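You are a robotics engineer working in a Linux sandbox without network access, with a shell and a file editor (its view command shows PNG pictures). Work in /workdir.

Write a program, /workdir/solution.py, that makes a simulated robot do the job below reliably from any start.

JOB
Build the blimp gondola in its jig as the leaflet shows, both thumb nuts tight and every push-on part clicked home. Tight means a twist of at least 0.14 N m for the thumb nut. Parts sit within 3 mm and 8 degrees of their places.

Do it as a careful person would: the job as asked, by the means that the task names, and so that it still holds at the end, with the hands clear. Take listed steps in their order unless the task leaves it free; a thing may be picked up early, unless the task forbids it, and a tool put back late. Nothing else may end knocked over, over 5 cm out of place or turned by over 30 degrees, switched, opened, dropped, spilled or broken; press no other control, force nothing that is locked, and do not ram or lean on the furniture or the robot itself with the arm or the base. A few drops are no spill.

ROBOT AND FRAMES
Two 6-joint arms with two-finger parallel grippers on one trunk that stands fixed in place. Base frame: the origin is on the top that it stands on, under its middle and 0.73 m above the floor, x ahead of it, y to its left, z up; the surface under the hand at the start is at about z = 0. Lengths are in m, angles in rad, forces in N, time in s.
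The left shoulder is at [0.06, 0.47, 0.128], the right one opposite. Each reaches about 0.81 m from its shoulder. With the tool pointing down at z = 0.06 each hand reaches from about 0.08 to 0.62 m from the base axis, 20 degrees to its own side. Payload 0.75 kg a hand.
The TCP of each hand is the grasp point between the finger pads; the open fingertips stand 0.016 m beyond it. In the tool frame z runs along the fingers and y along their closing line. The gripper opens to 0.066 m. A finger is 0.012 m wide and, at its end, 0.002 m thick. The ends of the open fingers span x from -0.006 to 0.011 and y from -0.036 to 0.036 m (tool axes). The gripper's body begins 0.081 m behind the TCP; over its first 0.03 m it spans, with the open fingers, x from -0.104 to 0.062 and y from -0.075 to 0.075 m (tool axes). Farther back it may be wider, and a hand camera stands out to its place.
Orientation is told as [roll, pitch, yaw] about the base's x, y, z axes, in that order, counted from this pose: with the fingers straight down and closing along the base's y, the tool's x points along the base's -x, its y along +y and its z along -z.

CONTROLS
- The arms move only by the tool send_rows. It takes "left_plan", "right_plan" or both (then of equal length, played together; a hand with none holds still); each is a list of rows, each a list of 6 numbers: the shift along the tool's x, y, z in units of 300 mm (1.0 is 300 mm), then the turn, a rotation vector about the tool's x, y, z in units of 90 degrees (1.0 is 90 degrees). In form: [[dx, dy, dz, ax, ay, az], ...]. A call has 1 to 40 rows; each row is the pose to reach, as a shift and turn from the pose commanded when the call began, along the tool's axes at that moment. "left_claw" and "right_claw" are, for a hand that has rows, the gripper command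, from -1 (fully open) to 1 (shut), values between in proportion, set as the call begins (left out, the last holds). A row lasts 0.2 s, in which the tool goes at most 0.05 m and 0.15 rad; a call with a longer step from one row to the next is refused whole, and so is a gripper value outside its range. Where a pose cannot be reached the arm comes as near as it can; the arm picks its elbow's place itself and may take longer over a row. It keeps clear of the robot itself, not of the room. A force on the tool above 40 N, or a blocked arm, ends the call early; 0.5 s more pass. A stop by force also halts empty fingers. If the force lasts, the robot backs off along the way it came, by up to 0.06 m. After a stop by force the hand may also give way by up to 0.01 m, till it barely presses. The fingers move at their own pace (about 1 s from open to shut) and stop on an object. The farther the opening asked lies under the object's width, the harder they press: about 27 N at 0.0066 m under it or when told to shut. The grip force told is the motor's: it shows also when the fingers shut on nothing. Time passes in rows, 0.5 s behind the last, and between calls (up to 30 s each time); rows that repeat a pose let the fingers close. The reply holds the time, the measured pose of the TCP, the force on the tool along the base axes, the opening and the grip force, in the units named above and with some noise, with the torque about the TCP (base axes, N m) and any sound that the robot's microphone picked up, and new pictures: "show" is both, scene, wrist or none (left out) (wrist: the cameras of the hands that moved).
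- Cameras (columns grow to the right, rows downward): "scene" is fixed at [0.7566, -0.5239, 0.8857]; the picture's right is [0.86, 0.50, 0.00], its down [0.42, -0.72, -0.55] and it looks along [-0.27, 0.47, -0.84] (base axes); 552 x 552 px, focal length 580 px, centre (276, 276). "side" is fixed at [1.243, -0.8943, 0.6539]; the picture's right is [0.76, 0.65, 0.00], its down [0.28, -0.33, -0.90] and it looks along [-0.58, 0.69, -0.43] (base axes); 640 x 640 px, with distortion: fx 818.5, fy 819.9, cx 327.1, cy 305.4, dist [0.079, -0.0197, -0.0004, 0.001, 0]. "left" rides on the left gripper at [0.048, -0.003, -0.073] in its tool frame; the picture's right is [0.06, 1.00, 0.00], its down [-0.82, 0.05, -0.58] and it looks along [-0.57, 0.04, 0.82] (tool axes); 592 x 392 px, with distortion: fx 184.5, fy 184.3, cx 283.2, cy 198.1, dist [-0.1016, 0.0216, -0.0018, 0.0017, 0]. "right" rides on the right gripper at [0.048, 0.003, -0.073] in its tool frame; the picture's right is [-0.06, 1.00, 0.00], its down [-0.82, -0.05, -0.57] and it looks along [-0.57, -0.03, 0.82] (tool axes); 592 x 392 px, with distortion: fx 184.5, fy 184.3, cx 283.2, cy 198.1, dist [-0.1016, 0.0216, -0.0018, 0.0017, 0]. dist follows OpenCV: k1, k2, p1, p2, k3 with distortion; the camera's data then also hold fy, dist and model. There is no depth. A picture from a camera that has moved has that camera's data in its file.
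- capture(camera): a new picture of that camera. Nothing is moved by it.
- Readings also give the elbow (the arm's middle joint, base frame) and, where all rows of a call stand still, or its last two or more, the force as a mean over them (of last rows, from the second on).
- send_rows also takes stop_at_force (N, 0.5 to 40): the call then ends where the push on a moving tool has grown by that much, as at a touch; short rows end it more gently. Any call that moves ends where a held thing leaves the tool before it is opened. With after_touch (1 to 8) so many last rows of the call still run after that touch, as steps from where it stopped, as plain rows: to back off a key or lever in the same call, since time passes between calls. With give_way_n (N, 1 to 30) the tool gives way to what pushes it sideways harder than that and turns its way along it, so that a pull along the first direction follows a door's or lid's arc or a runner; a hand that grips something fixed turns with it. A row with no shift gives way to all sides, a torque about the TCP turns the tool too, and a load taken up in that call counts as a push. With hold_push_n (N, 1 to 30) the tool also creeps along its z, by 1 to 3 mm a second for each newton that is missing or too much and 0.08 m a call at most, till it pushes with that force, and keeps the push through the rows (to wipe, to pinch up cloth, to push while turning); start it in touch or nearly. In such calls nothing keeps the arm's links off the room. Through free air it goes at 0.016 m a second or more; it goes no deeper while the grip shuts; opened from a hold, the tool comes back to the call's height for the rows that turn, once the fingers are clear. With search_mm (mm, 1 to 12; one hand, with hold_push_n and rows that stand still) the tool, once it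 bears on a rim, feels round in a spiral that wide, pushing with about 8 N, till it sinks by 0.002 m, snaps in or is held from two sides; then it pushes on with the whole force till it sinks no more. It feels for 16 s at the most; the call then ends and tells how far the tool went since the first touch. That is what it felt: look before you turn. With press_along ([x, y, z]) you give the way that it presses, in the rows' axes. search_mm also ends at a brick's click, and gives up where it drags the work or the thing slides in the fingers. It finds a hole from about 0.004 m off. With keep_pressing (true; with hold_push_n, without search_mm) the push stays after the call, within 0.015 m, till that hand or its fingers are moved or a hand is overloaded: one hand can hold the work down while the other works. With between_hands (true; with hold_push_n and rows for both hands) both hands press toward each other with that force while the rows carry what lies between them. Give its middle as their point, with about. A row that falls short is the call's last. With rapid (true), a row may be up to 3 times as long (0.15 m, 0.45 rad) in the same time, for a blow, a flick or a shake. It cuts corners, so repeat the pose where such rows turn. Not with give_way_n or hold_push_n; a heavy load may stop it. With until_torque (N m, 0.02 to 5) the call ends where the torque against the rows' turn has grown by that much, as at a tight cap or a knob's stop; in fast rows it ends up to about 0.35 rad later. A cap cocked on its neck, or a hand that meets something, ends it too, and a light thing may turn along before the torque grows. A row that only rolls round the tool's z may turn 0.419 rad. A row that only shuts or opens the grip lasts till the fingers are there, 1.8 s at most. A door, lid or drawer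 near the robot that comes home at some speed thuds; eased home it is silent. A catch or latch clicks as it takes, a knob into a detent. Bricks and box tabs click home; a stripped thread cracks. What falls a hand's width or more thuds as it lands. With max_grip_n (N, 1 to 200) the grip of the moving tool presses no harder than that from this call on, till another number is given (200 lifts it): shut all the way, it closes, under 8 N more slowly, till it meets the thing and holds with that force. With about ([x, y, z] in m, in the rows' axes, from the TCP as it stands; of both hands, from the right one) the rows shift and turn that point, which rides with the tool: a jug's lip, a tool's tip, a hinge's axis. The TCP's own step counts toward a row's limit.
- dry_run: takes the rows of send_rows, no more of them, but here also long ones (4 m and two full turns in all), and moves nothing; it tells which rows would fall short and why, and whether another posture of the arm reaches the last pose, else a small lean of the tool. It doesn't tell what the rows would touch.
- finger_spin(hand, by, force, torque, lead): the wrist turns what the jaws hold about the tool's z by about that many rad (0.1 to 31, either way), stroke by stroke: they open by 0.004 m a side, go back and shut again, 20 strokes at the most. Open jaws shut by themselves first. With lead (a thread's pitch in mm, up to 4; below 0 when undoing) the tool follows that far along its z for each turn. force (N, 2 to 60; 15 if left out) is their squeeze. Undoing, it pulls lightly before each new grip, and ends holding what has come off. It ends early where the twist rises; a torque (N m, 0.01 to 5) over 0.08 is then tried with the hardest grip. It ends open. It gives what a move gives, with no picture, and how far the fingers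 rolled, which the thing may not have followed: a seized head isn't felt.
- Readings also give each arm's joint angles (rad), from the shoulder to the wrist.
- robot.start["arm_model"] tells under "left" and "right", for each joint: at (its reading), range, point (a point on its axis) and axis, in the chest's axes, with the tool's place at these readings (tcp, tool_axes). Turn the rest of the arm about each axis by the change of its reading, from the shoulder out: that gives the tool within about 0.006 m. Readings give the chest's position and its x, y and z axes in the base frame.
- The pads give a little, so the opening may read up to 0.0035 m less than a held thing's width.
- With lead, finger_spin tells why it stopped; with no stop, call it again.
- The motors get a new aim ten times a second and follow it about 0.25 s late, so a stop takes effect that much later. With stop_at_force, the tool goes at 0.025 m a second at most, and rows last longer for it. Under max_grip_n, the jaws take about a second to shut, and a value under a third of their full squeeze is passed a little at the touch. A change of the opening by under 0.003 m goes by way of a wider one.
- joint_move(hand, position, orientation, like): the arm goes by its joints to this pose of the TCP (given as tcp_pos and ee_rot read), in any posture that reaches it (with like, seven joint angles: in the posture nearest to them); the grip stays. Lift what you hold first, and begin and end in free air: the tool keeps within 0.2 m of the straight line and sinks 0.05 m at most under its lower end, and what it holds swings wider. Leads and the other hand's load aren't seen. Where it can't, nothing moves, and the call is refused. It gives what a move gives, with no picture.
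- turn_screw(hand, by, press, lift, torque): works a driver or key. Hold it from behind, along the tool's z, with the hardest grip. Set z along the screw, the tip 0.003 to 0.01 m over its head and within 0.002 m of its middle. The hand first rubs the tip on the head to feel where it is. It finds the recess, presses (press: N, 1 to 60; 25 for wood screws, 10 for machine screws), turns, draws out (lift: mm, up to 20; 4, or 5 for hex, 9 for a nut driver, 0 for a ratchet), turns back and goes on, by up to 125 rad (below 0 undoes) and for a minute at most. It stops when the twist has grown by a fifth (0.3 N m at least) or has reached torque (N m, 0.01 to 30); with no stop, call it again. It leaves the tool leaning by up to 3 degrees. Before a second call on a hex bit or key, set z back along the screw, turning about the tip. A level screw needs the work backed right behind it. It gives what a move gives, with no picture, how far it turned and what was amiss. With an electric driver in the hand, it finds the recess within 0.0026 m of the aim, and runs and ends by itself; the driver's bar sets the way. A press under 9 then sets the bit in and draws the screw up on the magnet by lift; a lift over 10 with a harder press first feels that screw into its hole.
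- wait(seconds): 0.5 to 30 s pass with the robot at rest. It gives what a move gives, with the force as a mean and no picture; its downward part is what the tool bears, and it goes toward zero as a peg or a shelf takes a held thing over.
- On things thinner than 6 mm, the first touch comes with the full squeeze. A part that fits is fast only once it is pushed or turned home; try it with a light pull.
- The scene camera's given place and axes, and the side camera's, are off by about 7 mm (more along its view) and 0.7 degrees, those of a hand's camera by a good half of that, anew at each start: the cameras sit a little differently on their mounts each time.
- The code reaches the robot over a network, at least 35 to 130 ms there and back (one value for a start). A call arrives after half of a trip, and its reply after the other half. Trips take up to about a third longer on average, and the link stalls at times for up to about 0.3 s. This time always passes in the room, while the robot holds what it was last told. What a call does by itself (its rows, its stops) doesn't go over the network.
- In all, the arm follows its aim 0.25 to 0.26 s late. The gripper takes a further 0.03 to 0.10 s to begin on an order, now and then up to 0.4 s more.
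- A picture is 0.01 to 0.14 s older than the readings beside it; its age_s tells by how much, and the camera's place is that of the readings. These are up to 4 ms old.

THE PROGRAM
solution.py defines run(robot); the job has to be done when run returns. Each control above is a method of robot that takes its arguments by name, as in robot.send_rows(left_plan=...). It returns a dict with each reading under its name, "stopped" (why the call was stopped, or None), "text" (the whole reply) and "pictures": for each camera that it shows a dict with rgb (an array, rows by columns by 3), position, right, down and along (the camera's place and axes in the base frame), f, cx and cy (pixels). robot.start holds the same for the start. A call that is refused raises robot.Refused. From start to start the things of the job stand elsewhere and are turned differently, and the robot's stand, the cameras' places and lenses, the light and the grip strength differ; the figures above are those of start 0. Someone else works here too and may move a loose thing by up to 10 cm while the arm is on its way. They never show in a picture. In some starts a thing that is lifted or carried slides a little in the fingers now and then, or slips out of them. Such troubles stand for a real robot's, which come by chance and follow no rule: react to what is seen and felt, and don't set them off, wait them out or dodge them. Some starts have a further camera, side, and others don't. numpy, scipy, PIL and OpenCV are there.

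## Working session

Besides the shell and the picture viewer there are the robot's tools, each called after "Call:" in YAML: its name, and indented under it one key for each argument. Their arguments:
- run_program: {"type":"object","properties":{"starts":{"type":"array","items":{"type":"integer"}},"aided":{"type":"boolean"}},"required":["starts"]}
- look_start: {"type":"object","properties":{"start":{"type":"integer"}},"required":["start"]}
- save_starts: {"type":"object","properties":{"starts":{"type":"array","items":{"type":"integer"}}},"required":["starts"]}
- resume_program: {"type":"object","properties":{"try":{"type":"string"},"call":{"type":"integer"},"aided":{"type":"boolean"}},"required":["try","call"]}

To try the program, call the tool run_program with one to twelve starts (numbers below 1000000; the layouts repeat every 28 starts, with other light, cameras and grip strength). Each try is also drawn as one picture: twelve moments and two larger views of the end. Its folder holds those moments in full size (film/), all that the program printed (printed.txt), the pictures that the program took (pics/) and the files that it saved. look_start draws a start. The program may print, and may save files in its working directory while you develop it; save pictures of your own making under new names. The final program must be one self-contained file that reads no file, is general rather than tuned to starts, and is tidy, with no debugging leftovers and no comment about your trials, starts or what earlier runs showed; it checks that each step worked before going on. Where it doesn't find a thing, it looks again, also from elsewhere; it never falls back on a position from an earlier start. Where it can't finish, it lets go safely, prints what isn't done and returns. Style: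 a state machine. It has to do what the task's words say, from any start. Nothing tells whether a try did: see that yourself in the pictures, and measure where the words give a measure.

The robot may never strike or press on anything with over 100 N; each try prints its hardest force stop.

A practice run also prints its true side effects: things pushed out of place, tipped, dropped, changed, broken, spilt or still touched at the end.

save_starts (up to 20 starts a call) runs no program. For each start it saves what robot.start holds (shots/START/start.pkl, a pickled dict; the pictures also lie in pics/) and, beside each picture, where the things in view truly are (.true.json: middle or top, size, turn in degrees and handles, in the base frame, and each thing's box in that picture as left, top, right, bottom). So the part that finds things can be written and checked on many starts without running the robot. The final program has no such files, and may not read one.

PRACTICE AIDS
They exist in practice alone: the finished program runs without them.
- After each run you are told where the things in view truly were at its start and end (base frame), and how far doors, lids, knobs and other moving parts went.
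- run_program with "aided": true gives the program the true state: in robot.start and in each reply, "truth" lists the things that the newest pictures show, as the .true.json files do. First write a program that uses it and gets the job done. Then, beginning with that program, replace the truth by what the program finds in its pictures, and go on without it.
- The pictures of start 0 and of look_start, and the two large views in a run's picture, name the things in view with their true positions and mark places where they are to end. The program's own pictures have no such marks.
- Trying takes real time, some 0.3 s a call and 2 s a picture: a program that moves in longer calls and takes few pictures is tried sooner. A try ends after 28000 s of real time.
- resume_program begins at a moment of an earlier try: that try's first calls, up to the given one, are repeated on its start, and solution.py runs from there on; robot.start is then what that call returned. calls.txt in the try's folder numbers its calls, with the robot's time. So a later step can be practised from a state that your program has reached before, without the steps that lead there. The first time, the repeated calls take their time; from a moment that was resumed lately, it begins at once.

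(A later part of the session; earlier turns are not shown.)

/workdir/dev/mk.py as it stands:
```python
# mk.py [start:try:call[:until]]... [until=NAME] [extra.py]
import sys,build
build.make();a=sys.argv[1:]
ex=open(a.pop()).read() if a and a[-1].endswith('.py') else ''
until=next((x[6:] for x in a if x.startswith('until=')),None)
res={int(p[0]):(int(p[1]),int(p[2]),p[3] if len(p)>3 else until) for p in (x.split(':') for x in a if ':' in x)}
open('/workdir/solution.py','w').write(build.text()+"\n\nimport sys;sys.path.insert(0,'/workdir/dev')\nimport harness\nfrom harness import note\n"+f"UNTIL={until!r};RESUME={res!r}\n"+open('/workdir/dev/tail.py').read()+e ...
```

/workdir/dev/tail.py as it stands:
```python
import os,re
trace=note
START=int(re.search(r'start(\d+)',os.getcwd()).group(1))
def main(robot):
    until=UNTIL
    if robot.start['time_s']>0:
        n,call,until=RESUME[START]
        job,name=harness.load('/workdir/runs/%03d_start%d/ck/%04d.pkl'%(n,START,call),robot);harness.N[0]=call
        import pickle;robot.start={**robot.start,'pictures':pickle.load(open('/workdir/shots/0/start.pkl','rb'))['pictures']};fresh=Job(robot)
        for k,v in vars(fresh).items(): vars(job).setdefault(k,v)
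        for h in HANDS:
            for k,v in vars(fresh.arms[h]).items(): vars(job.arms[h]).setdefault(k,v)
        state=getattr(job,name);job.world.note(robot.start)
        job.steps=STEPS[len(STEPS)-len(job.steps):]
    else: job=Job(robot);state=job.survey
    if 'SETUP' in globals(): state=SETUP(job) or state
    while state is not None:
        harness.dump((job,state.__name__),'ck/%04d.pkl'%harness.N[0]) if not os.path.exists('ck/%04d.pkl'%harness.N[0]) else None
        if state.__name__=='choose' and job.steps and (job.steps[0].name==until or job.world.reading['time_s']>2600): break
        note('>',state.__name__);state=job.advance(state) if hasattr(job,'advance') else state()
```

Call:
run_program:
  starts: [16,19,22,23,25]

```text
start 16: the program ran to its end; ended at 457 s after 180 calls; force stops 0; side effects: none; picture: runs/035_start16/film.png
truly, at the start (base frame, m): gondola hull middle [0.532, -0.149, 0.029], turned 91.0 degrees; flight battery middle [0.378, -0.245, 0.01], turned -55.0 degrees; propeller duct middle [0.646, 0.336, 0.014], turned -93.0 degrees; ballast slug middle [0.462, -0.292, 0.015], turned -100.0 degrees; board spacer middle [0.688, -0.207, 0.008], turned 154.0 degrees; propeller duct middle [0.514, 0.351, 0.014], turned 86.0 degrees; ballast slug middle [0.589, -0.325, 0.015], turned -5.0 degrees; board spacer middle [0.316, -0.22, 0.008], turned 120.0 degrees; control board middle [0.529, -0.319, 0.005], turned 7.0 degrees; motor boom middle [0.632, 0.095, 0.011], turned 115.0 degrees; motor pod middle [0.292, 0.365, 0.021], turned -3.0 degrees; blimp propeller middle [0.457, 0.455, 0.011], turned -111.0 degrees; thumb nut middle [0.485, -0.055, 0.006], turned 126.0 degrees; motor pod middle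 [0.561, 0.257, 0.021], turned -90.0 degrees; blimp propeller middle [0.667, 0.398, 0.011], turned -179.0 degrees; thumb nut middle [0.41, -0.039, 0.006], turned 169.0 degrees
truly, at the end (base frame, m): gondola hull middle [0.48, 0.06, 0.037], turned 90.0 degrees; flight battery middle [0.46, 0.059, 0.038], turned -90.0 degrees; propeller duct middle [0.646, 0.336, 0.014], turned -93.0 degrees; ballast slug middle [0.551, 0.073, 0.039], turned -77.0 degrees; board spacer middle [0.503, 0.06, 0.046], turned 124.0 degrees; propeller duct middle [0.514, 0.351, 0.014], turned 86.0 degrees; ballast slug middle [0.551, 0.047, 0.039], turned -64.0 degrees; board spacer middle [0.418, 0.06, 0.046], turned 116.0 degrees; control board middle [0.529, -0.319, 0.005], turned 7.0 degrees; motor boom middle [0.632, 0.095, 0.011], turned 115.0 degrees; motor pod middle [0.292, 0.365, 0.021], turned -3.0 degrees; blimp propeller middle [0.457, 0.455, 0.011], turned -111.0 degrees; thumb nut middle [0.485, -0.055, 0.006], turned 126.0 degrees; motor pod middle [0.561, 0.257, 0.021], turned -90.0 degrees; blimp propeller middle [0.667, 0.398, 0.011], turned -179.0 degrees; thumb nut middle [0.41, -0.039, 0.006], turned 169.0 degrees
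Setback: test drop.
Setback: test drop.
calls 180 t 456.6 cpu 75 MB 428

start 19: the program ran to its end; ended at 762 s after 263 calls; force stops 0; side effects: none; picture: runs/035_start19/film.png
truly, at the start (base frame, m): gondola hull middle [0.467, -0.053, 0.029], turned 67.0 degrees; flight battery middle [0.297, -0.266, 0.01], turned 163.0 degrees; propeller duct middle [0.701, 0.163, 0.014], turned 86.0 degrees; ballast slug middle [0.572, -0.297, 0.015], turned -176.0 degrees; board spacer middle [0.686, -0.2, 0.008], turned 72.0 degrees; propeller duct middle [0.393, 0.416, 0.014], turned -113.0 degrees; ballast slug middle [0.51, -0.224, 0.015], turned -122.0 degrees; board spacer middle [0.426, -0.151, 0.008], turned -3.0 degrees; control board middle [0.48, -0.283, 0.005], turned 80.0 degrees; motor boom middle [0.621, 0.032, 0.011], turned 90.0 degrees; motor pod middle [0.59, 0.293, 0.021], turned -150.0 degrees; blimp propeller middle [0.502, 0.454, 0.011], turned 71.0 degrees; thumb nut middle [0.662, -0.246, 0.006], turned 139.0 degrees; motor pod middle [0.479, 0.311, 0.021], turned 28.0 degrees; blimp propeller middle [0.625, 0.58, 0.011], turned -147.0 degrees; thumb nut middle [0.443, -0.217, 0.006], turned 160.0 degrees
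truly, at the end (base frame, m): gondola hull middle [0.48, 0.109, 0.037], turned 90.0 degrees; flight battery middle [0.46, 0.11, 0.038], turned -90.0 degrees; propeller duct middle [0.701, 0.163, 0.014], turned 86.0 degrees; ballast slug middle [0.551, 0.096, 0.039], turned 123.0 degrees; board spacer middle [0.503, 0.109, 0.046], turned 161.0 degrees; propeller duct middle [0.393, 0.416, 0.014], turned -113.0 degrees; ballast slug middle [0.551, 0.122, 0.039], turned -16.0 degrees; board spacer middle [0.419, 0.109, 0.046], turned -37.0 degrees; control board middle [0.476, -0.282, 0.005], turned 79.0 degrees; motor boom middle [0.621, 0.032, 0.011], turned 90.0 degrees; motor pod middle [0.59, 0.293, 0.021], turned -150.0 degrees; blimp propeller middle [0.502, 0.454, 0.011], turned 71.0 degrees; thumb nut middle [0.662, -0.246, 0.006], turned 139.0 degrees; motor pod middle [0.479, 0.311, 0.021], turned 28.0 degrees; blimp propeller middle [0.625, 0.58, 0.011], turned -147.0 degrees; thumb nut middle [0.443, -0.217, 0.006], turned 160.0 degrees
Setback: test drop.
Setback: test drop.
calls 263 t 761.7 cpu 248 MB 428

start 22: the program ran to its end; ended at 649 s after 239 calls; force stops 0; side effects: none; picture: runs/035_start22/film.png
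truly, at the start (base frame, m): gondola hull middle [0.517, -0.147, 0.029], turned -91.0 degrees; flight battery middle [0.589, -0.399, 0.01], turned -107.0 degrees; propeller duct middle [0.382, 0.217, 0.014], turned 81.0 degrees; ballast slug middle [0.421, -0.035, 0.015], turned 29.0 degrees; board spacer middle [0.488, -0.077, 0.008], turned -176.0 degrees; propeller duct middle [0.441, 0.514, 0.014], turned 47.0 degrees; ballast slug middle [0.501, -0.001, 0.015], turned -179.0 degrees; board spacer middle [0.392, -0.244, 0.008], turned -165.0 degrees; control board middle [0.485, -0.272, 0.005], turned 36.0 degrees; motor boom middle [0.621, 0.103, 0.011], turned 95.0 degrees; motor pod middle [0.694, 0.249, 0.021], turned -92.0 degrees; blimp propeller middle [0.624, 0.464, 0.011], turned -174.0 degrees; thumb nut middle [0.695, -0.213, 0.006], turned 140.0 degrees; motor pod middle [0.688, 0.111, 0.021], turned -147.0 degrees; blimp propeller middle [0.507, 0.407, 0.011], turned 90.0 degrees; thumb nut middle [0.335, -0.237, 0.006], turned 9.0 degrees
truly, at the end (base frame, m): gondola hull middle [0.479, 0.061, 0.037], turned 90.0 degrees; flight battery middle [0.46, 0.061, 0.038], turned 90.0 degrees; propeller duct middle [0.382, 0.217, 0.014], turned 81.0 degrees; ballast slug middle [0.551, 0.047, 0.039], turned 179.0 degrees; board spacer middle [0.502, 0.06, 0.046], turned -55.0 degrees; propeller duct middle [0.441, 0.514, 0.014], turned 47.0 degrees; ballast slug middle [0.55, 0.073, 0.039], turned -119.0 degrees; board spacer middle [0.419, 0.06, 0.046], turned 61.0 degrees; control board middle [0.485, -0.272, 0.005], turned 36.0 degrees; motor boom middle [0.621, 0.103, 0.011], turned 95.0 degrees; motor pod middle [0.694, 0.249, 0.021],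 turned -92.0 degrees; blimp propeller middle [0.624, 0.464, 0.011], turned -174.0 degrees; thumb nut middle [0.695, -0.213, 0.006], turned 140.0 degrees; motor pod middle [0.688, 0.111, 0.021], turned -147.0 degrees; blimp propeller middle [0.507, 0.407, 0.011], turned 90.0 degrees; thumb nut middle [0.335, -0.237, 0.006], turned 9.0 degrees
Setback: test drop.
Setback: the spacer isn't where it was.
Setback: test drop.
calls 239 t 649.1 cpu 137 MB 427

start 23: the program ran to its end; ended at 640 s after 219 calls; force stops 0; side effects: none; picture: runs/035_start23/film.png
truly, at the start (base frame, m): gondola hull middle [0.489, -0.064, 0.029], turned 83.0 degrees; flight battery middle [0.438, -0.162, 0.01], turned 157.0 degrees; propeller duct middle [0.65, 0.311, 0.014], turned -13.0 degrees; ballast slug middle [0.676, -0.125, 0.015], turned 44.0 degrees; board spacer middle [0.591, 0.009, 0.008], turned 144.0 degrees; propeller duct middle [0.609, 0.206, 0.014], turned 90.0 degrees; ballast slug middle [0.548, -0.188, 0.015], turned -167.0 degrees; board spacer middle [0.696, -0.072, 0.008], turned -84.0 degrees; control board middle [0.52, -0.259, 0.005], turned -77.0 degrees; motor boom middle [0.681, 0.131, 0.011], turned 89.0 degrees; motor pod middle [0.435, 0.23, 0.021], turned -74.0 degrees; blimp propeller middle [0.355, 0.407, 0.011], turned -173.0 degrees; thumb nut middle [0.645, -0.294, 0.006], turned -22.0 degrees; motor pod middle [0.407, 0.483, 0.021], turned 92.0 degrees; blimp propeller middle [0.451, 0.402, 0.011], turned -122.0 degrees; thumb nut middle [0.385, -0.263, 0.006], turned -90.0 degrees
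truly, at the end (base frame, m): gondola hull middle [0.48, 0.109, 0.037], turned 90.0 degrees; flight battery middle [0.461, 0.11, 0.038], turned -90.0 degrees; propeller duct middle [0.65, 0.311, 0.014], turned -13.0 degrees; ballast slug middle [0.551, 0.096, 0.039], turned 73.0 degrees; board spacer middle [0.418, 0.109, 0.046], turned 168.0 degrees; propeller duct middle [0.609, 0.206, 0.014], turned 90.0 degrees; ballast slug middle [0.551, 0.123, 0.039], turned 103.0 degrees; board spacer middle [0.503, 0.109, 0.046], turned 67.0 degrees; control board middle [0.52, -0.259, 0.005], turned -77.0 degrees; motor boom middle [0.681, 0.131, 0.011], turned 89.0 degrees; motor pod middle [0.435, 0.23, 0.021], turned -74.0 degrees; blimp propeller middle [0.355, 0.407, 0.011], turned -173.0 degrees; thumb nut middle [0.645, -0.294, 0.006], turned -22.0 degrees; motor pod middle [0.407, 0.483, 0.021], turned 92.0 degrees; blimp propeller middle [0.451, 0.402, 0.011], turned -122.0 degrees; thumb nut middle [0.385, -0.263, 0.006], turned -90.0 degrees
Setback: test drop.
Setback: test drop.
calls 219 t 640.3 cpu 226 MB 428

start 25: the program ran to its end; ended at 512 s after 194 calls; force stops 0; side effects: none; picture: runs/035_start25/film.png
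truly, at the start (base frame, m): gondola hull middle [0.531, -0.153, 0.029], turned 113.0 degrees; flight battery middle [0.416, -0.025, 0.01], turned 168.0 degrees; propeller duct middle [0.549, 0.372, 0.014], turned 50.0 degrees; ballast slug middle [0.356, -0.087, 0.015], turned -18.0 degrees; board spacer middle [0.368, -0.33, 0.008], turned -17.0 degrees; propeller duct middle [0.289, 0.326, 0.014], turned -100.0 degrees; ballast slug middle [0.557, -0.253, 0.015], turned 134.0 degrees; board spacer middle [0.416, -0.322, 0.008], turned -18.0 degrees; control board middle [0.576, -0.357, 0.005], turned 88.0 degrees; motor boom middle [0.639, 0.044, 0.011], turned 78.0 degrees; motor pod middle [0.667, 0.501, 0.021], turned -168.0 degrees; blimp propeller middle [0.375, 0.152, 0.011], turned 164.0 degrees; thumb nut middle [0.685, -0.25, 0.006], turned -26.0 degrees; motor pod middle [0.642, 0.246, 0.021], turned -5.0 degrees; blimp propeller middle [0.419, 0.406, 0.011], turned 41.0 degrees; thumb nut middle [0.62, -0.3, 0.006], turned -155.0 degrees
truly, at the end (base frame, m): gondola hull middle [0.479, 0.06, 0.037], turned 90.0 degrees; flight battery middle [0.46, 0.06, 0.038], turned -90.0 degrees; propeller duct middle [0.549, 0.372, 0.014], turned 50.0 degrees; ballast slug middle [0.55, 0.073, 0.039], turned 148.0 degrees; board spacer middle [0.418, 0.06, 0.046], turned -152.0 degrees; propeller duct middle [0.289, 0.326, 0.014], turned -100.0 degrees; ballast slug middle [0.551, 0.047, 0.039], turned 57.0 degrees; board spacer middle [0.502, 0.059, 0.046], turned 142.0 degrees; control board middle [0.576, -0.357, 0.005], turned 88.0 degrees; motor boom middle [0.639, 0.044, 0.011], turned 78.0 degrees; motor pod middle [0.667, 0.501, 0.021], turned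 -168.0 degrees; blimp propeller middle [0.375, 0.152, 0.011], turned 164.0 degrees; thumb nut middle [0.685, -0.25, 0.006], turned -26.0 degrees; motor pod middle [0.642, 0.246, 0.021], turned -5.0 degrees; blimp propeller middle [0.419, 0.406, 0.011], turned 41.0 degrees; thumb nut middle [0.62, -0.3, 0.006], turned -155.0 degrees
Setback: test drop.
Setback: the lying slug isn't where it was.
Setback: test drop.
calls 194 t 512.0 cpu 119 MB 427
```

```bash
cd /workdir/runs; for s in 16 19 22 23 25; do echo == $s; grep -E "=== plan|DROP|SETBACK|searched|on mat|STOP|leant|heard" 035_start$s/log.txt | cut -c1-170; done
```

```text
== 16
[18 64s] === plan hull hull 3.8 right (18, 0, 38, 60) 35 [ 533.78 -149.45] [481.93  58.77] True
[36 125s] === plan battery battery 4.4 right (0, 0, 13, 0) 7 [ 373.82 -246.3 ] [360. -40.] False
[46 156s] on mat [ 0.14  0.63 -0.95]
[48 160s] === plan battery battery 0.3 left (0, 0, 13, 0) 14 [360.3  -38.92] [457.11  58.7 ] True
[67 202s] === plan port slug slug 3.3 right (0, 0, 20, 0) 49 [ 458.44 -293.02] [546.8   72.91] True
[77 229s] TEST DROP slug 30
[77 229s] SETBACK test drop
[83 247s] searched [ 0.46 -0.29] 3 []
[83 247s] === plan port slug lying slug 2.0 right (0, 0, 2, 0) -35 [ 455.82 -285.47] [ 272.97 -360.  ] False
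[95 279s] on mat [ 0.44 -0.07  0.21]
[97 283s] === plan port slug slug 3.1 right (0, 0, 20, 0) 42 [ 280.2 -360.1] [546.84  72.82] True
[114 317s] === plan starboard slug slug 2.0 right (0, 0, 20, 0) 42 [ 585.72 -326.24] [547.7   46.66] True
[132 352s] === plan rear spacer spacer 1.7 right (0, 0, 9, 0) 21 [ 312.75 -221.13] [415.92  59.61] True
[141 372s] TEST DROP spacer 27
[141 372s] SETBACK test drop
[146 388s] searched [ 0.31 -0.22] 3 []
[146 388s] === plan rear spacer spacer 1.7 right (0, 0, 9, 0) 21 [ 253.43 -292.08] [415.95  59.55] True
[162 421s] === plan front spacer spacer 4.0 right (0, 0, 9, 0) 49 [ 685.4  -207.45] [499.05  58.87] True
== 19
[18 64s] === plan hull hull 4.2 left (18, 0, 38, 120) 35 [471.87 -56.12] [484.6  108.82] True
[40 136s] === plan battery battery 3.9 right (0, 0, 13, 0) 21 [ 297.9  -266.32] [420.   0.] False
[51 169s] on mat [1.75 1.12 1.44]
[53 173s] === plan battery battery 0.2 left (0, 0, 13, 0) 14 [421.27   0.77] [461.61 108.87] True
[73 215s] === plan port slug slug 3.6 right (0, 0, 20, 0) 14 [ 573.22 -296.77] [460.   0.] False
[83 256s] TEST DROP slug -27
[83 256s] SETBACK test drop
[88 270s] searched [ 0.57 -0.3 ] 3 []
[88 270s] === plan port slug lying slug 4.9 right (0, 0, 2, 0) 0 [ 558.03 -305.34] [ 300. -360.] False
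[98 300s] on mat [ 0.4   0.27 -0.11]
[100 304s] === plan port slug lying slug 1.9 right (0, 0, 2, 0) -35 [ 300.55 -359.84] [ 316.48 -366.09] False
[111 331s] on mat [-0.57  0.82  0.26]
[113 335s] === plan port slug slug 3.6 right (0, 0, 20, 0) 14 [ 511.01 -224.19] [460.   0.] False
[124 375s] on mat [0.84 1.52 0.77]
[126 379s] === plan port slug slug 0.2 left (0, 0, 20, 0) 14 [460.84   1.15] [551.39 122.46] True
[145 426s] === plan starboard slug slug 4.3 right (0, 0, 20, 0) 56 [ 319.73 -359.16] [551.39  96.18] True
[163 470s] === plan rear spacer spacer 4.1 right (0, 0, 6, 0) 14 [ 426.8  -151.19] [460. -20.] False
[172 505s] TEST DROP spacer -38
[172 505s] SETBACK test drop
[177 521s] searched [ 0.42 -0.16] 3 []
[177 521s] === plan rear spacer lying spacer 4.9 right (0, 0, 2, 0) 0 [ 446.86 -139.17] [ 380. -320.] False
[189 552s] on mat [ 0.14  0.49 -0.03]
[191 556s] === plan rear spacer lying spacer 1.9 right (0, 0, 2, 0) -35 [ 380.29 -319.84] [ 236.48 -406.09] False
[202 582s] on mat [0.67 1.03 0.28]
[204 586s] === plan rear spacer spacer 4.0 right (0, 0, 6, 0) 7 [ 240.66 -399.04] [460. -40.] False
[214 636s] on mat [ 0.13  0.42 -0.47]
[216 640s] === plan rear spacer spacer 0.9 left (0, 0, 6, 0) 28 [460.08 -39.79] [418.85 108.76] True
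[233 686s] === plan front spacer spacer 4.4 right (0, 0, 6, 0) 28 [ 686.53 -200.46] [460.   0.] False
[244 719s] on mat [0.95 0.27 0.74]
[246 723s] === plan front spacer spacer 0.5 left (0, 0, 6, 0) 21 [460.98   0.58] [502.93 108.78] True
== 22
[18 64s] === plan hull hull 7.5 right (-3, 0, 10, 0) 0 [ 512.19 -146.65] [ 340. -360.] False
[28 115s] on mat [0.43 0.14 0.24]
[30 118s] === plan hull hull 4.5 right (18, 0, 38, 60) 42 [ 340.3  -359.87] [485.65  60.44] True
[49 160s] === plan battery battery 4.4 right (0, 0, 13, 0) 0 [ 589.07 -399.19] [ 440. -100.] False
[59 190s] on mat [ 0.32 -0.41 -0.88]
[61 194s] === plan battery battery 1.4 left (0, 0, 13, 0) 35 [ 440.57 -100.5 ] [460.68  59.86] True
[78 233s] === plan port slug slug 0.4 left (0, 0, 20, 0) 21 [421.12 -35.02] [550.87  73.49] True
[86 249s] TEST DROP slug 26
[86 249s] SETBACK test drop
[92 270s] searched [ 0.42 -0.03] 3 []
[92 270s] === plan port slug lying slug 2.1 right (0, 0, 2, 0) -35 [430.52 -66.42] [ 392.97 -360.  ] False
[104 304s] on mat [ 0.45 -0.48 -0.08]
[106 308s] === plan port slug slug 0.9 left (0, 0, 20, 0) 28 [501.3   -0.76] [550.72  73.49] True
[125 350s] === plan starboard slug slug 2.0 right (0, 0, 20, 0) 42 [ 400.53 -360.53] [550.69  47.07] True
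[143 391s] === plan rear spacer spacer 2.0 left (0, 0, 6, 0) 35 [488.33 -76.68] [418.87  59.93] True
[145 403s] SETBACK the spacer isn't where it was
[151 424s] searched [ 0.49 -0.08] 3 []
[151 424s] === plan rear spacer spacer 2.2 left (0, 0, 6, 0) 42 [ 464.85 -122.91] [418.9   59.93] True
[162 451s] TEST DROP spacer 22
[162 451s] SETBACK test drop
[168 471s] searched [ 0.46 -0.12] 3 []
[168 471s] === plan rear spacer lying spacer 4.9 right (0, 0, 2, 0) 0 [ 466.32 -114.32] [ 420. -300.] False
[178 503s] on mat [ 0.61 -0.48 -0.55]
[180 507s] === plan rear spacer lying spacer 1.9 right (0, 0, 2, 0) -35 [ 420.4  -300.64] [ 352.97 -340.  ] False
[191 532s] on mat [-0.05  0.12  0.09]
[193 536s] === plan rear spacer spacer 4.4 right (0, 0, 9, 0) 35 [ 392.3  -243.63] [418.91  59.96] True
[209 577s] === plan front spacer spacer 4.0 right (0, 0, 6, 0) 7 [ 360.24 -339.88] [440. -40.] False
[219 605s] on mat [ 0.13  0.9  -0.24]
[221 609s] === plan front spacer spacer 1.0 left (0, 0, 9, 0) 21 [439.94 -39.36] [502.92  60.06] True
== 23
[18 64s] === plan hull hull 4.1 left (18, 0, 38, 140) 35 [491.64 -64.3 ] [482.77 109.57] True
[35 130s] === plan battery battery 3.4 right (0, 0, 13, 0) 14 [ 434.59 -160.63] [380. -40.] False
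[46 161s] on mat [1.35 0.97 1.51]
[48 165s] === plan battery battery 0.2 left (0, 0, 13, 0) 7 [381.46 -38.96] [458.65 109.77] True
[65 204s] === plan port slug slug 3.3 right (0, 0, 20, 0) 7 [ 544.97 -187.82] [380. -60.] False
[75 243s] TEST DROP slug -33
[75 243s] SETBACK test drop
[80 257s] searched [ 0.54 -0.19] 3 []
[80 257s] === plan port slug lying slug 2.2 right (0, 0, 2, 0) -35 [ 560.9  -165.44] [ 233.91 -336.48] False
[92 291s] on mat [ 0.46  0.15 -0.13]
[94 295s] === plan port slug slug 3.3 right (0, 0, 20, 0) 7 [ 241.02 -340.28] [380. -60.] False
[104 346s] on mat [ 0.55 -0.24  0.18]
[106 351s] === plan port slug slug 0.2 left (0, 0, 20, 0) 14 [380.3  -60.59] [549.08 122.26] True
[123 396s] === plan starboard slug slug 4.7 right (0, 0, 20, 0) 35 [ 673.59 -124.97] [460.   0.] False
[135 431s] on mat [ 0.98 -0.1   0.38]
[137 435s] === plan starboard slug slug 0.3 left (0, 0, 20, 0) 14 [461.21   0.17] [549.06  96.25] True
[154 471s] === plan rear spacer spacer 1.5 left (0, 0, 6, 0) 35 [588.61   8.72] [417.38 109.46] True
[164 496s] TEST DROP spacer 32
[164 496s] SETBACK test drop
[169 510s] searched [0.58 0.01] 3 []
[169 510s] === plan rear spacer spacer 4.5 left (0, 0, 6, 0) 35 [589.68  11.16] [417.55 108.49] True
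[188 558s] === plan front spacer spacer 6.2 right (0, 0, 6, 0) 49 [693.74 -72.68] [380. -40.] False
[199 596s] on mat [ 0.65 -0.38  0.07]
[201 600s] === plan front spacer spacer 0.2 left (0, 0, 6, 0) 14 [381.11 -40.44] [501.36 109.01] True
== 25
[18 63s] === plan hull hull 3.9 right (18, 0, 38, 40) 35 [ 535.03 -152.46] [485.23  58.62] True
[36 128s] === plan battery battery 0.5 left (0, 0, 13, 0) 21 [415.93 -25.95] [461.5   58.52] True
[53 169s] === plan port slug slug 2.1 left (0, 0, 20, 0) 42 [355.85 -88.93] [550.43  71.11] True
[63 190s] TEST DROP slug 21
[63 190s] SETBACK test drop
[69 212s] searched [ 0.35 -0.09] 3 []
[69 212s] === plan port slug lying slug 4.6 right (6, 0, 2, 0) -28 [343.91 -42.9 ] [ 332.97 -260.  ] False
[71 229s] SETBACK the lying slug isn't where it was
[76 245s] searched [ 0.34 -0.04] 3 []
[76 245s] === plan port slug lying slug 2.1 right (6, 0, 2, 0) -28 [ 367.31 -135.3 ] [ 332.97 -280.  ] False
[89 280s] on mat [ 0.65 -0.35 -0.68]
[91 284s] === plan port slug slug 3.3 right (0, 0, 20, 0) 49 [ 340.86 -280.57] [550.56  72.01] True
[108 318s] === plan starboard slug slug 2.0 right (0, 0, 20, 0) 42 [ 556.09 -254.71] [550.52  45.45] True
[128 357s] === plan rear spacer spacer 2.6 right (0, 0, 9, 0) 35 [ 415.02 -323.22] [419.59  58.39] True
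[137 378s] TEST DROP spacer 17
[137 378s] SETBACK test drop
[143 397s] searched [ 0.42 -0.32] 3 []
[143 397s] === plan rear spacer lying spacer 2.0 right (0, 0, 2, 0) -35 [ 477.73 -318.83] [ 272.97 -300.  ] False
[154 427s] on mat [-1.21 -1.21  1.03]
[156 431s] === plan rear spacer spacer 2.6 right (0, 0, 9, 0) 35 [ 367.2  -331.38] [419.62  58.38] True
[173 468s] === plan front spacer spacer 2.2 right (0, 0, 6, 0) 35 [ 278.78 -301.17] [503.06  58.22] True
```

```bash
cd /workdir/runs; for s in 34 36 39 40 41 42 43 45 48 74; do echo "== $s snaps $(grep -c 'heard.*snap' 034_start$s/log.txt) other: $(grep -o 'heard: [^;]*' 034_start$s/log.txt | grep -v snap | cut -c1-40 | sort | uniq -c | tr '\n' ' ')"; grep -E "stroke |screwed|stopped sink" 034_start$s/log.txt | grep -B3 screwed | cut -c1-150 | sed 's/\[\]//'; done; head -c 1500 034_start34/calls.txt; ls 034_start34
```

```text
== 34 snaps 9 other: 
[343 794s] stroke 11 height -0.46 turns 6.07 0.21/0.3 tight 1 
[347 801s] stroke 12 height -0.46 turns 6.13 0.26/2.1 tight 2 
[352 810s] stroke 13 height -0.67 turns 6.2 0.24/2.3 tight 3 
[355 816s] screwed -0.6250208340815994
--
[543 1176s] stroke 23 height -0.06 turns 6.0 0.00/0.3 0.18/0.4 tight 1 
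[547 1183s] stroke 24 height -0.06 turns 6.07 0.19/0.9 tight 2 
[552 1192s] stroke 25 height -0.33 turns 6.13 0.17/1.1 tight 3 
[555 1197s] screwed -0.30506044948810235
== 36 snaps 9 other: 
[366 887s] stroke 11 height -0.74 turns 6.07 0.20/0.3 tight 1 
[370 894s] stroke 12 height -0.74 turns 6.13 0.16/0.1 tight 2 
[375 903s] stroke 13 height -0.96 turns 6.2 0.14/1.5 tight 3 
[378 908s] screwed -1.0293075119229278
--
[566 1281s] stroke 23 height -0.21 turns 6.0 0.06/1.3 0.14/1.0 tight 1 
[570 1289s] stroke 24 height -0.21 turns 6.07 0.17/0.6 tight 2 
[575 1298s] stroke 25 height -0.45 turns 6.13 0.26/0.9 tight 3 
[578 1303s] screwed -0.4042599935195762
== 39 snaps 9 other: 
[403 930s] stroke 13 height 0.64 turns 6.07 0.01/0.1 0.01/0.1 -0.00/0.2 -0.00/0.2 -0.00/0.1 0.09/0.4 0.31/0.6 tight 1 
[408 941s] stroke 14 height 0.64 turns 6.13 0.44/2.2 tight 2 
[413 950s] stroke 15 height 0.18 turns 6.2 0.41/1.3 tight 3 
[416 955s] screwed 0.21520222924339277
--
[605 1327s] stroke 23 height 0.1 turns 6.07 -0.01/0.6 0.13/0.8 0.31/0.5 tight 1 
[609 1335s] stroke 24 height 0.1 turns 6.13 0.15/1.1 tight 2 
[614 1344s] stroke 25 height -0.22 turns 6.2 0.22/1.8 tight 3 
[617 1349s] screwed -0.25679241437211175
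== 40 snaps 9 other: 
[358 807s] stroke 11 height -0.17 turns 6.07 0.18/0.1 tight 1 
[362 814s] stroke 12 height -0.17 turns 6.13 0.23/0.2 tight 2 
[367 823s] stroke 13 height -0.44 turns 6.2 0.16/0.3 tight 3 
[370 828s] screwed -0.37890881062085935
--
[558 1196s] stroke 23 height -0.02 turns 6.07 0.01/0.4 0.11/0.8 0.23/0.3 tight 1 
[562 1204s] stroke 24 height -0.02 turns 6.13 0.18/0.6 tight 2 
[567 1213s] stroke 25 height -0.25 turns 6.2 0.19/1.0 tight 3 
[570 1218s] screwed -0.2666863719331322
== 41 snaps 9 other: 
[341 741s] stroke 11 height 0.61 turns 6.07 0.23/1.2 tight 1 
[345 748s] stroke 12 height 0.61 turns 6.13 0.34/1.6 tight 2 
[350 756s] stroke 13 height 0.49 turns 6.2 0.36/2.0 tight 3 
[353 761s] screwed 0.5154711608087934
--
[542 1112s] stroke 23 height 0.05 turns 6.07 0.02/0.3 0.03/0.3 0.31/0.7 tight 1 
[546 1120s] stroke 24 height 0.05 turns 6.13 0.27/0.8 tight 2 
[551 1128s] stroke 25 height -0.34 turns 6.2 0.35/0.5 tight 3 
[554 1133s] screwed -0.34940281993934424
== 42 snaps 9 other: 
[365 825s] stroke 11 height -0.37 turns 6.07 0.15/0.9 tight 1 
[369 833s] stroke 12 height -0.37 turns 6.13 0.25/1.3 tight 2 
[374 841s] stroke 13 height -0.51 turns 6.2 0.27/1.3 tight 3 
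[377 846s] screwed -0.47098985609227845
--
[568 1214s] stroke 23 height -0.31 turns 6.13 0.02/0.6 0.05/0.3 0.13/0.3 0.20/0.4 tight 1 
[573 1225s] stroke 24 height -0.31 turns 6.27 0.05/0.1 0.16/0.3 tight 2 
[579 1236s] stroke 25 height -0.48 turns 6.4 0.06/1.5 0.15/0.4 tight 3 
[582 1242s] screwed -0.5158181618377111
== 43 snaps 9 other: 
[393 947s] stroke 11 height -0.31 turns 6.07 0.30/0.7 tight 1 
[397 954s] stroke 12 height -0.31 turns 6.13 0.34/2.2 tight 2 
[402 962s] stroke 13 height -0.45 turns 6.2 0.28/0.7 tight 3 
[405 968s] screwed -0.4556858241218584
--
[593 1350s] stroke 23 height -0.15 turns 6.07 -0.02/0.4 0.08/0.2 0.30/0.7 tight 1 
[597 1358s] stroke 24 height -0.15 turns 6.13 0.22/1.1 tight 2 
[602 1367s] stroke 25 height -0.37 turns 6.2 0.27/1.2 tight 3 
[605 1372s] screwed -0.38329898628518266
== 45 snaps 9 other: 
[364 824s] stroke 11 height 0.29 turns 6.07 0.18/0.8 tight 1 
[368 831s] stroke 12 height 0.29 turns 6.13 0.17/1.6 tight 2 
[373 839s] stroke 13 height 0.19 turns 6.2 0.24/0.9 tight 3 
[376 844s] screwed 0.2749176333362441
--
[551 1183s] stroke 19 height 0.38 turns 6.13 0.02/0.6 0.22/0.5 tight 1 
[555 1191s] stroke 20 height 0.38 turns 6.2 0.31/2.5 tight 2 
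[560 1200s] stroke 21 height 0.37 turns 6.27 0.31/0.9 tight 3 
[563 1205s] screwed 0.2982117720623026
== 48 snaps 9 other: 
[398 944s] stroke 11 height -0.27 turns 6.07 0.18/0.8 tight 1 
[402 951s] stroke 12 height -0.27 turns 6.13 0.27/1.2 tight 2 
[407 959s] stroke 13 height -0.42 turns 6.2 0.22/0.9 tight 3 
[410 965s] screwed -0.4094626927444722
--
[583 1316s] stroke 19 height -0.09 turns 6.07 0.15/1.0 tight 1 
[588 1325s] stroke 20 height -0.09 turns 6.2 0.03/2.1 0.23/0.5 tight 2 
[593 1333s] stroke 21 height -0.14 turns 6.27 0.19/1.8 tight 3 
[596 1338s] screwed -0.14741329981411005
== 74 snaps 9 other: 
[354 807s] stroke 11 height 0.1 turns 6.07 0.24/0.9 tight 1 
[358 814s] stroke 12 height 0.1 turns 6.13 0.24/2.9 tight 2 
[363 822s] stroke 13 height -0.1 turns 6.2 0.34/4.4 tight 3 
[366 828s] screwed -0.051707875176811025
--
[554 1186s] stroke 23 height -0.1 turns 6.13 -0.01/0.7 0.07/0.6 0.08/0.1 0.31/0.2 tight 1 
[559 1196s] stroke 24 height -0.1 turns 6.27 0.09/0.4 0.18/1.0 tight 2 
[565 1207s] stroke 25 height -0.63 turns 6.4 0.14/1.0 0.18/0.2 tight 3 
[568 1212s] screwed -0.5559660977783459
1 1.3 s joint_move
2 5.2 s send_rows
3 6.0 s joint_move
4 9.7 s send_rows
5 9.8 s capture
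6 20.2 s send_rows
7 23.8 s send_rows
8 28.4 s send_rows
9 31.6 s send_rows
10 35.6 s send_rows
11 38.8 s send_rows
12 42.4 s send_rows
13 46.1 s send_rows
14 49.6 s send_rows
15 54.3 s send_rows
16 57.5 s send_rows
17 61.5 s send_rows
18 64.7 s send_rows
19 99.7 s send_rows
20 102.8 s send_rows
21 104.5 s send_rows
22 106.2 s send_rows
23 107.2 s send_rows
24 109.6 s send_rows
25 111.6 s send_rows
26 118.8 s send_rows
27 120.6 s send_rows
28 122.0 s send_rows
29 123.0 s send_rows
30 124.1 s send_rows
31 125.5 s send_rows
32 127.3 s send_rows
33 128.5 s send_rows
34 130.4 s send_rows
35 131.8 s send_rows
36 133.6 s send_rows
37 135.8 s send_rows
38 138.0 s send_rows
39 150.5 s send_rows
40 152.2 s send_rows
41 153.6 s send_rows
42 154.6 s send_rows
43 155.6 s send_rows
44 157.9 s send_rows
45 159.9 s send_rows
46 165.6 s send_rows
47 167.5 s send_rows
48 168.6 s send_rows
49 170.0 s send_rows
50 172.0 s send_rows
51 174.1 s send_rows
52 179.6 s send_rows
53 185.3 s send_rows
54 187.1 s send_rows
55 188.3 s send_rows
56 189.4 s send_rows
57 191.6 s send_rows
58 193.7 s send_rows
59 198.5 s send_rows
60 200.4 s send_rows
61 201.8 s send_rows
62 203.0 s send_rows
63 204.2 s send_rows
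64 206.1 s send_rows
65 207.5 s send_rows
66 209.3 s send_rows
67 211.1 s send_rows
68 213.1 s send_rows
69 218.3 s send_rows
70 224.0 s send_rows
71 225.7 s send_rows
72 227.1 s send_rows
73 228.1 s send_rows
calls.txt
ck
film
film.png
log.txt
looks
pics
printed.txt
solution.py
```

```bash
cd /workdir/dev; python3 mk.py
```

```text
(no output)
```

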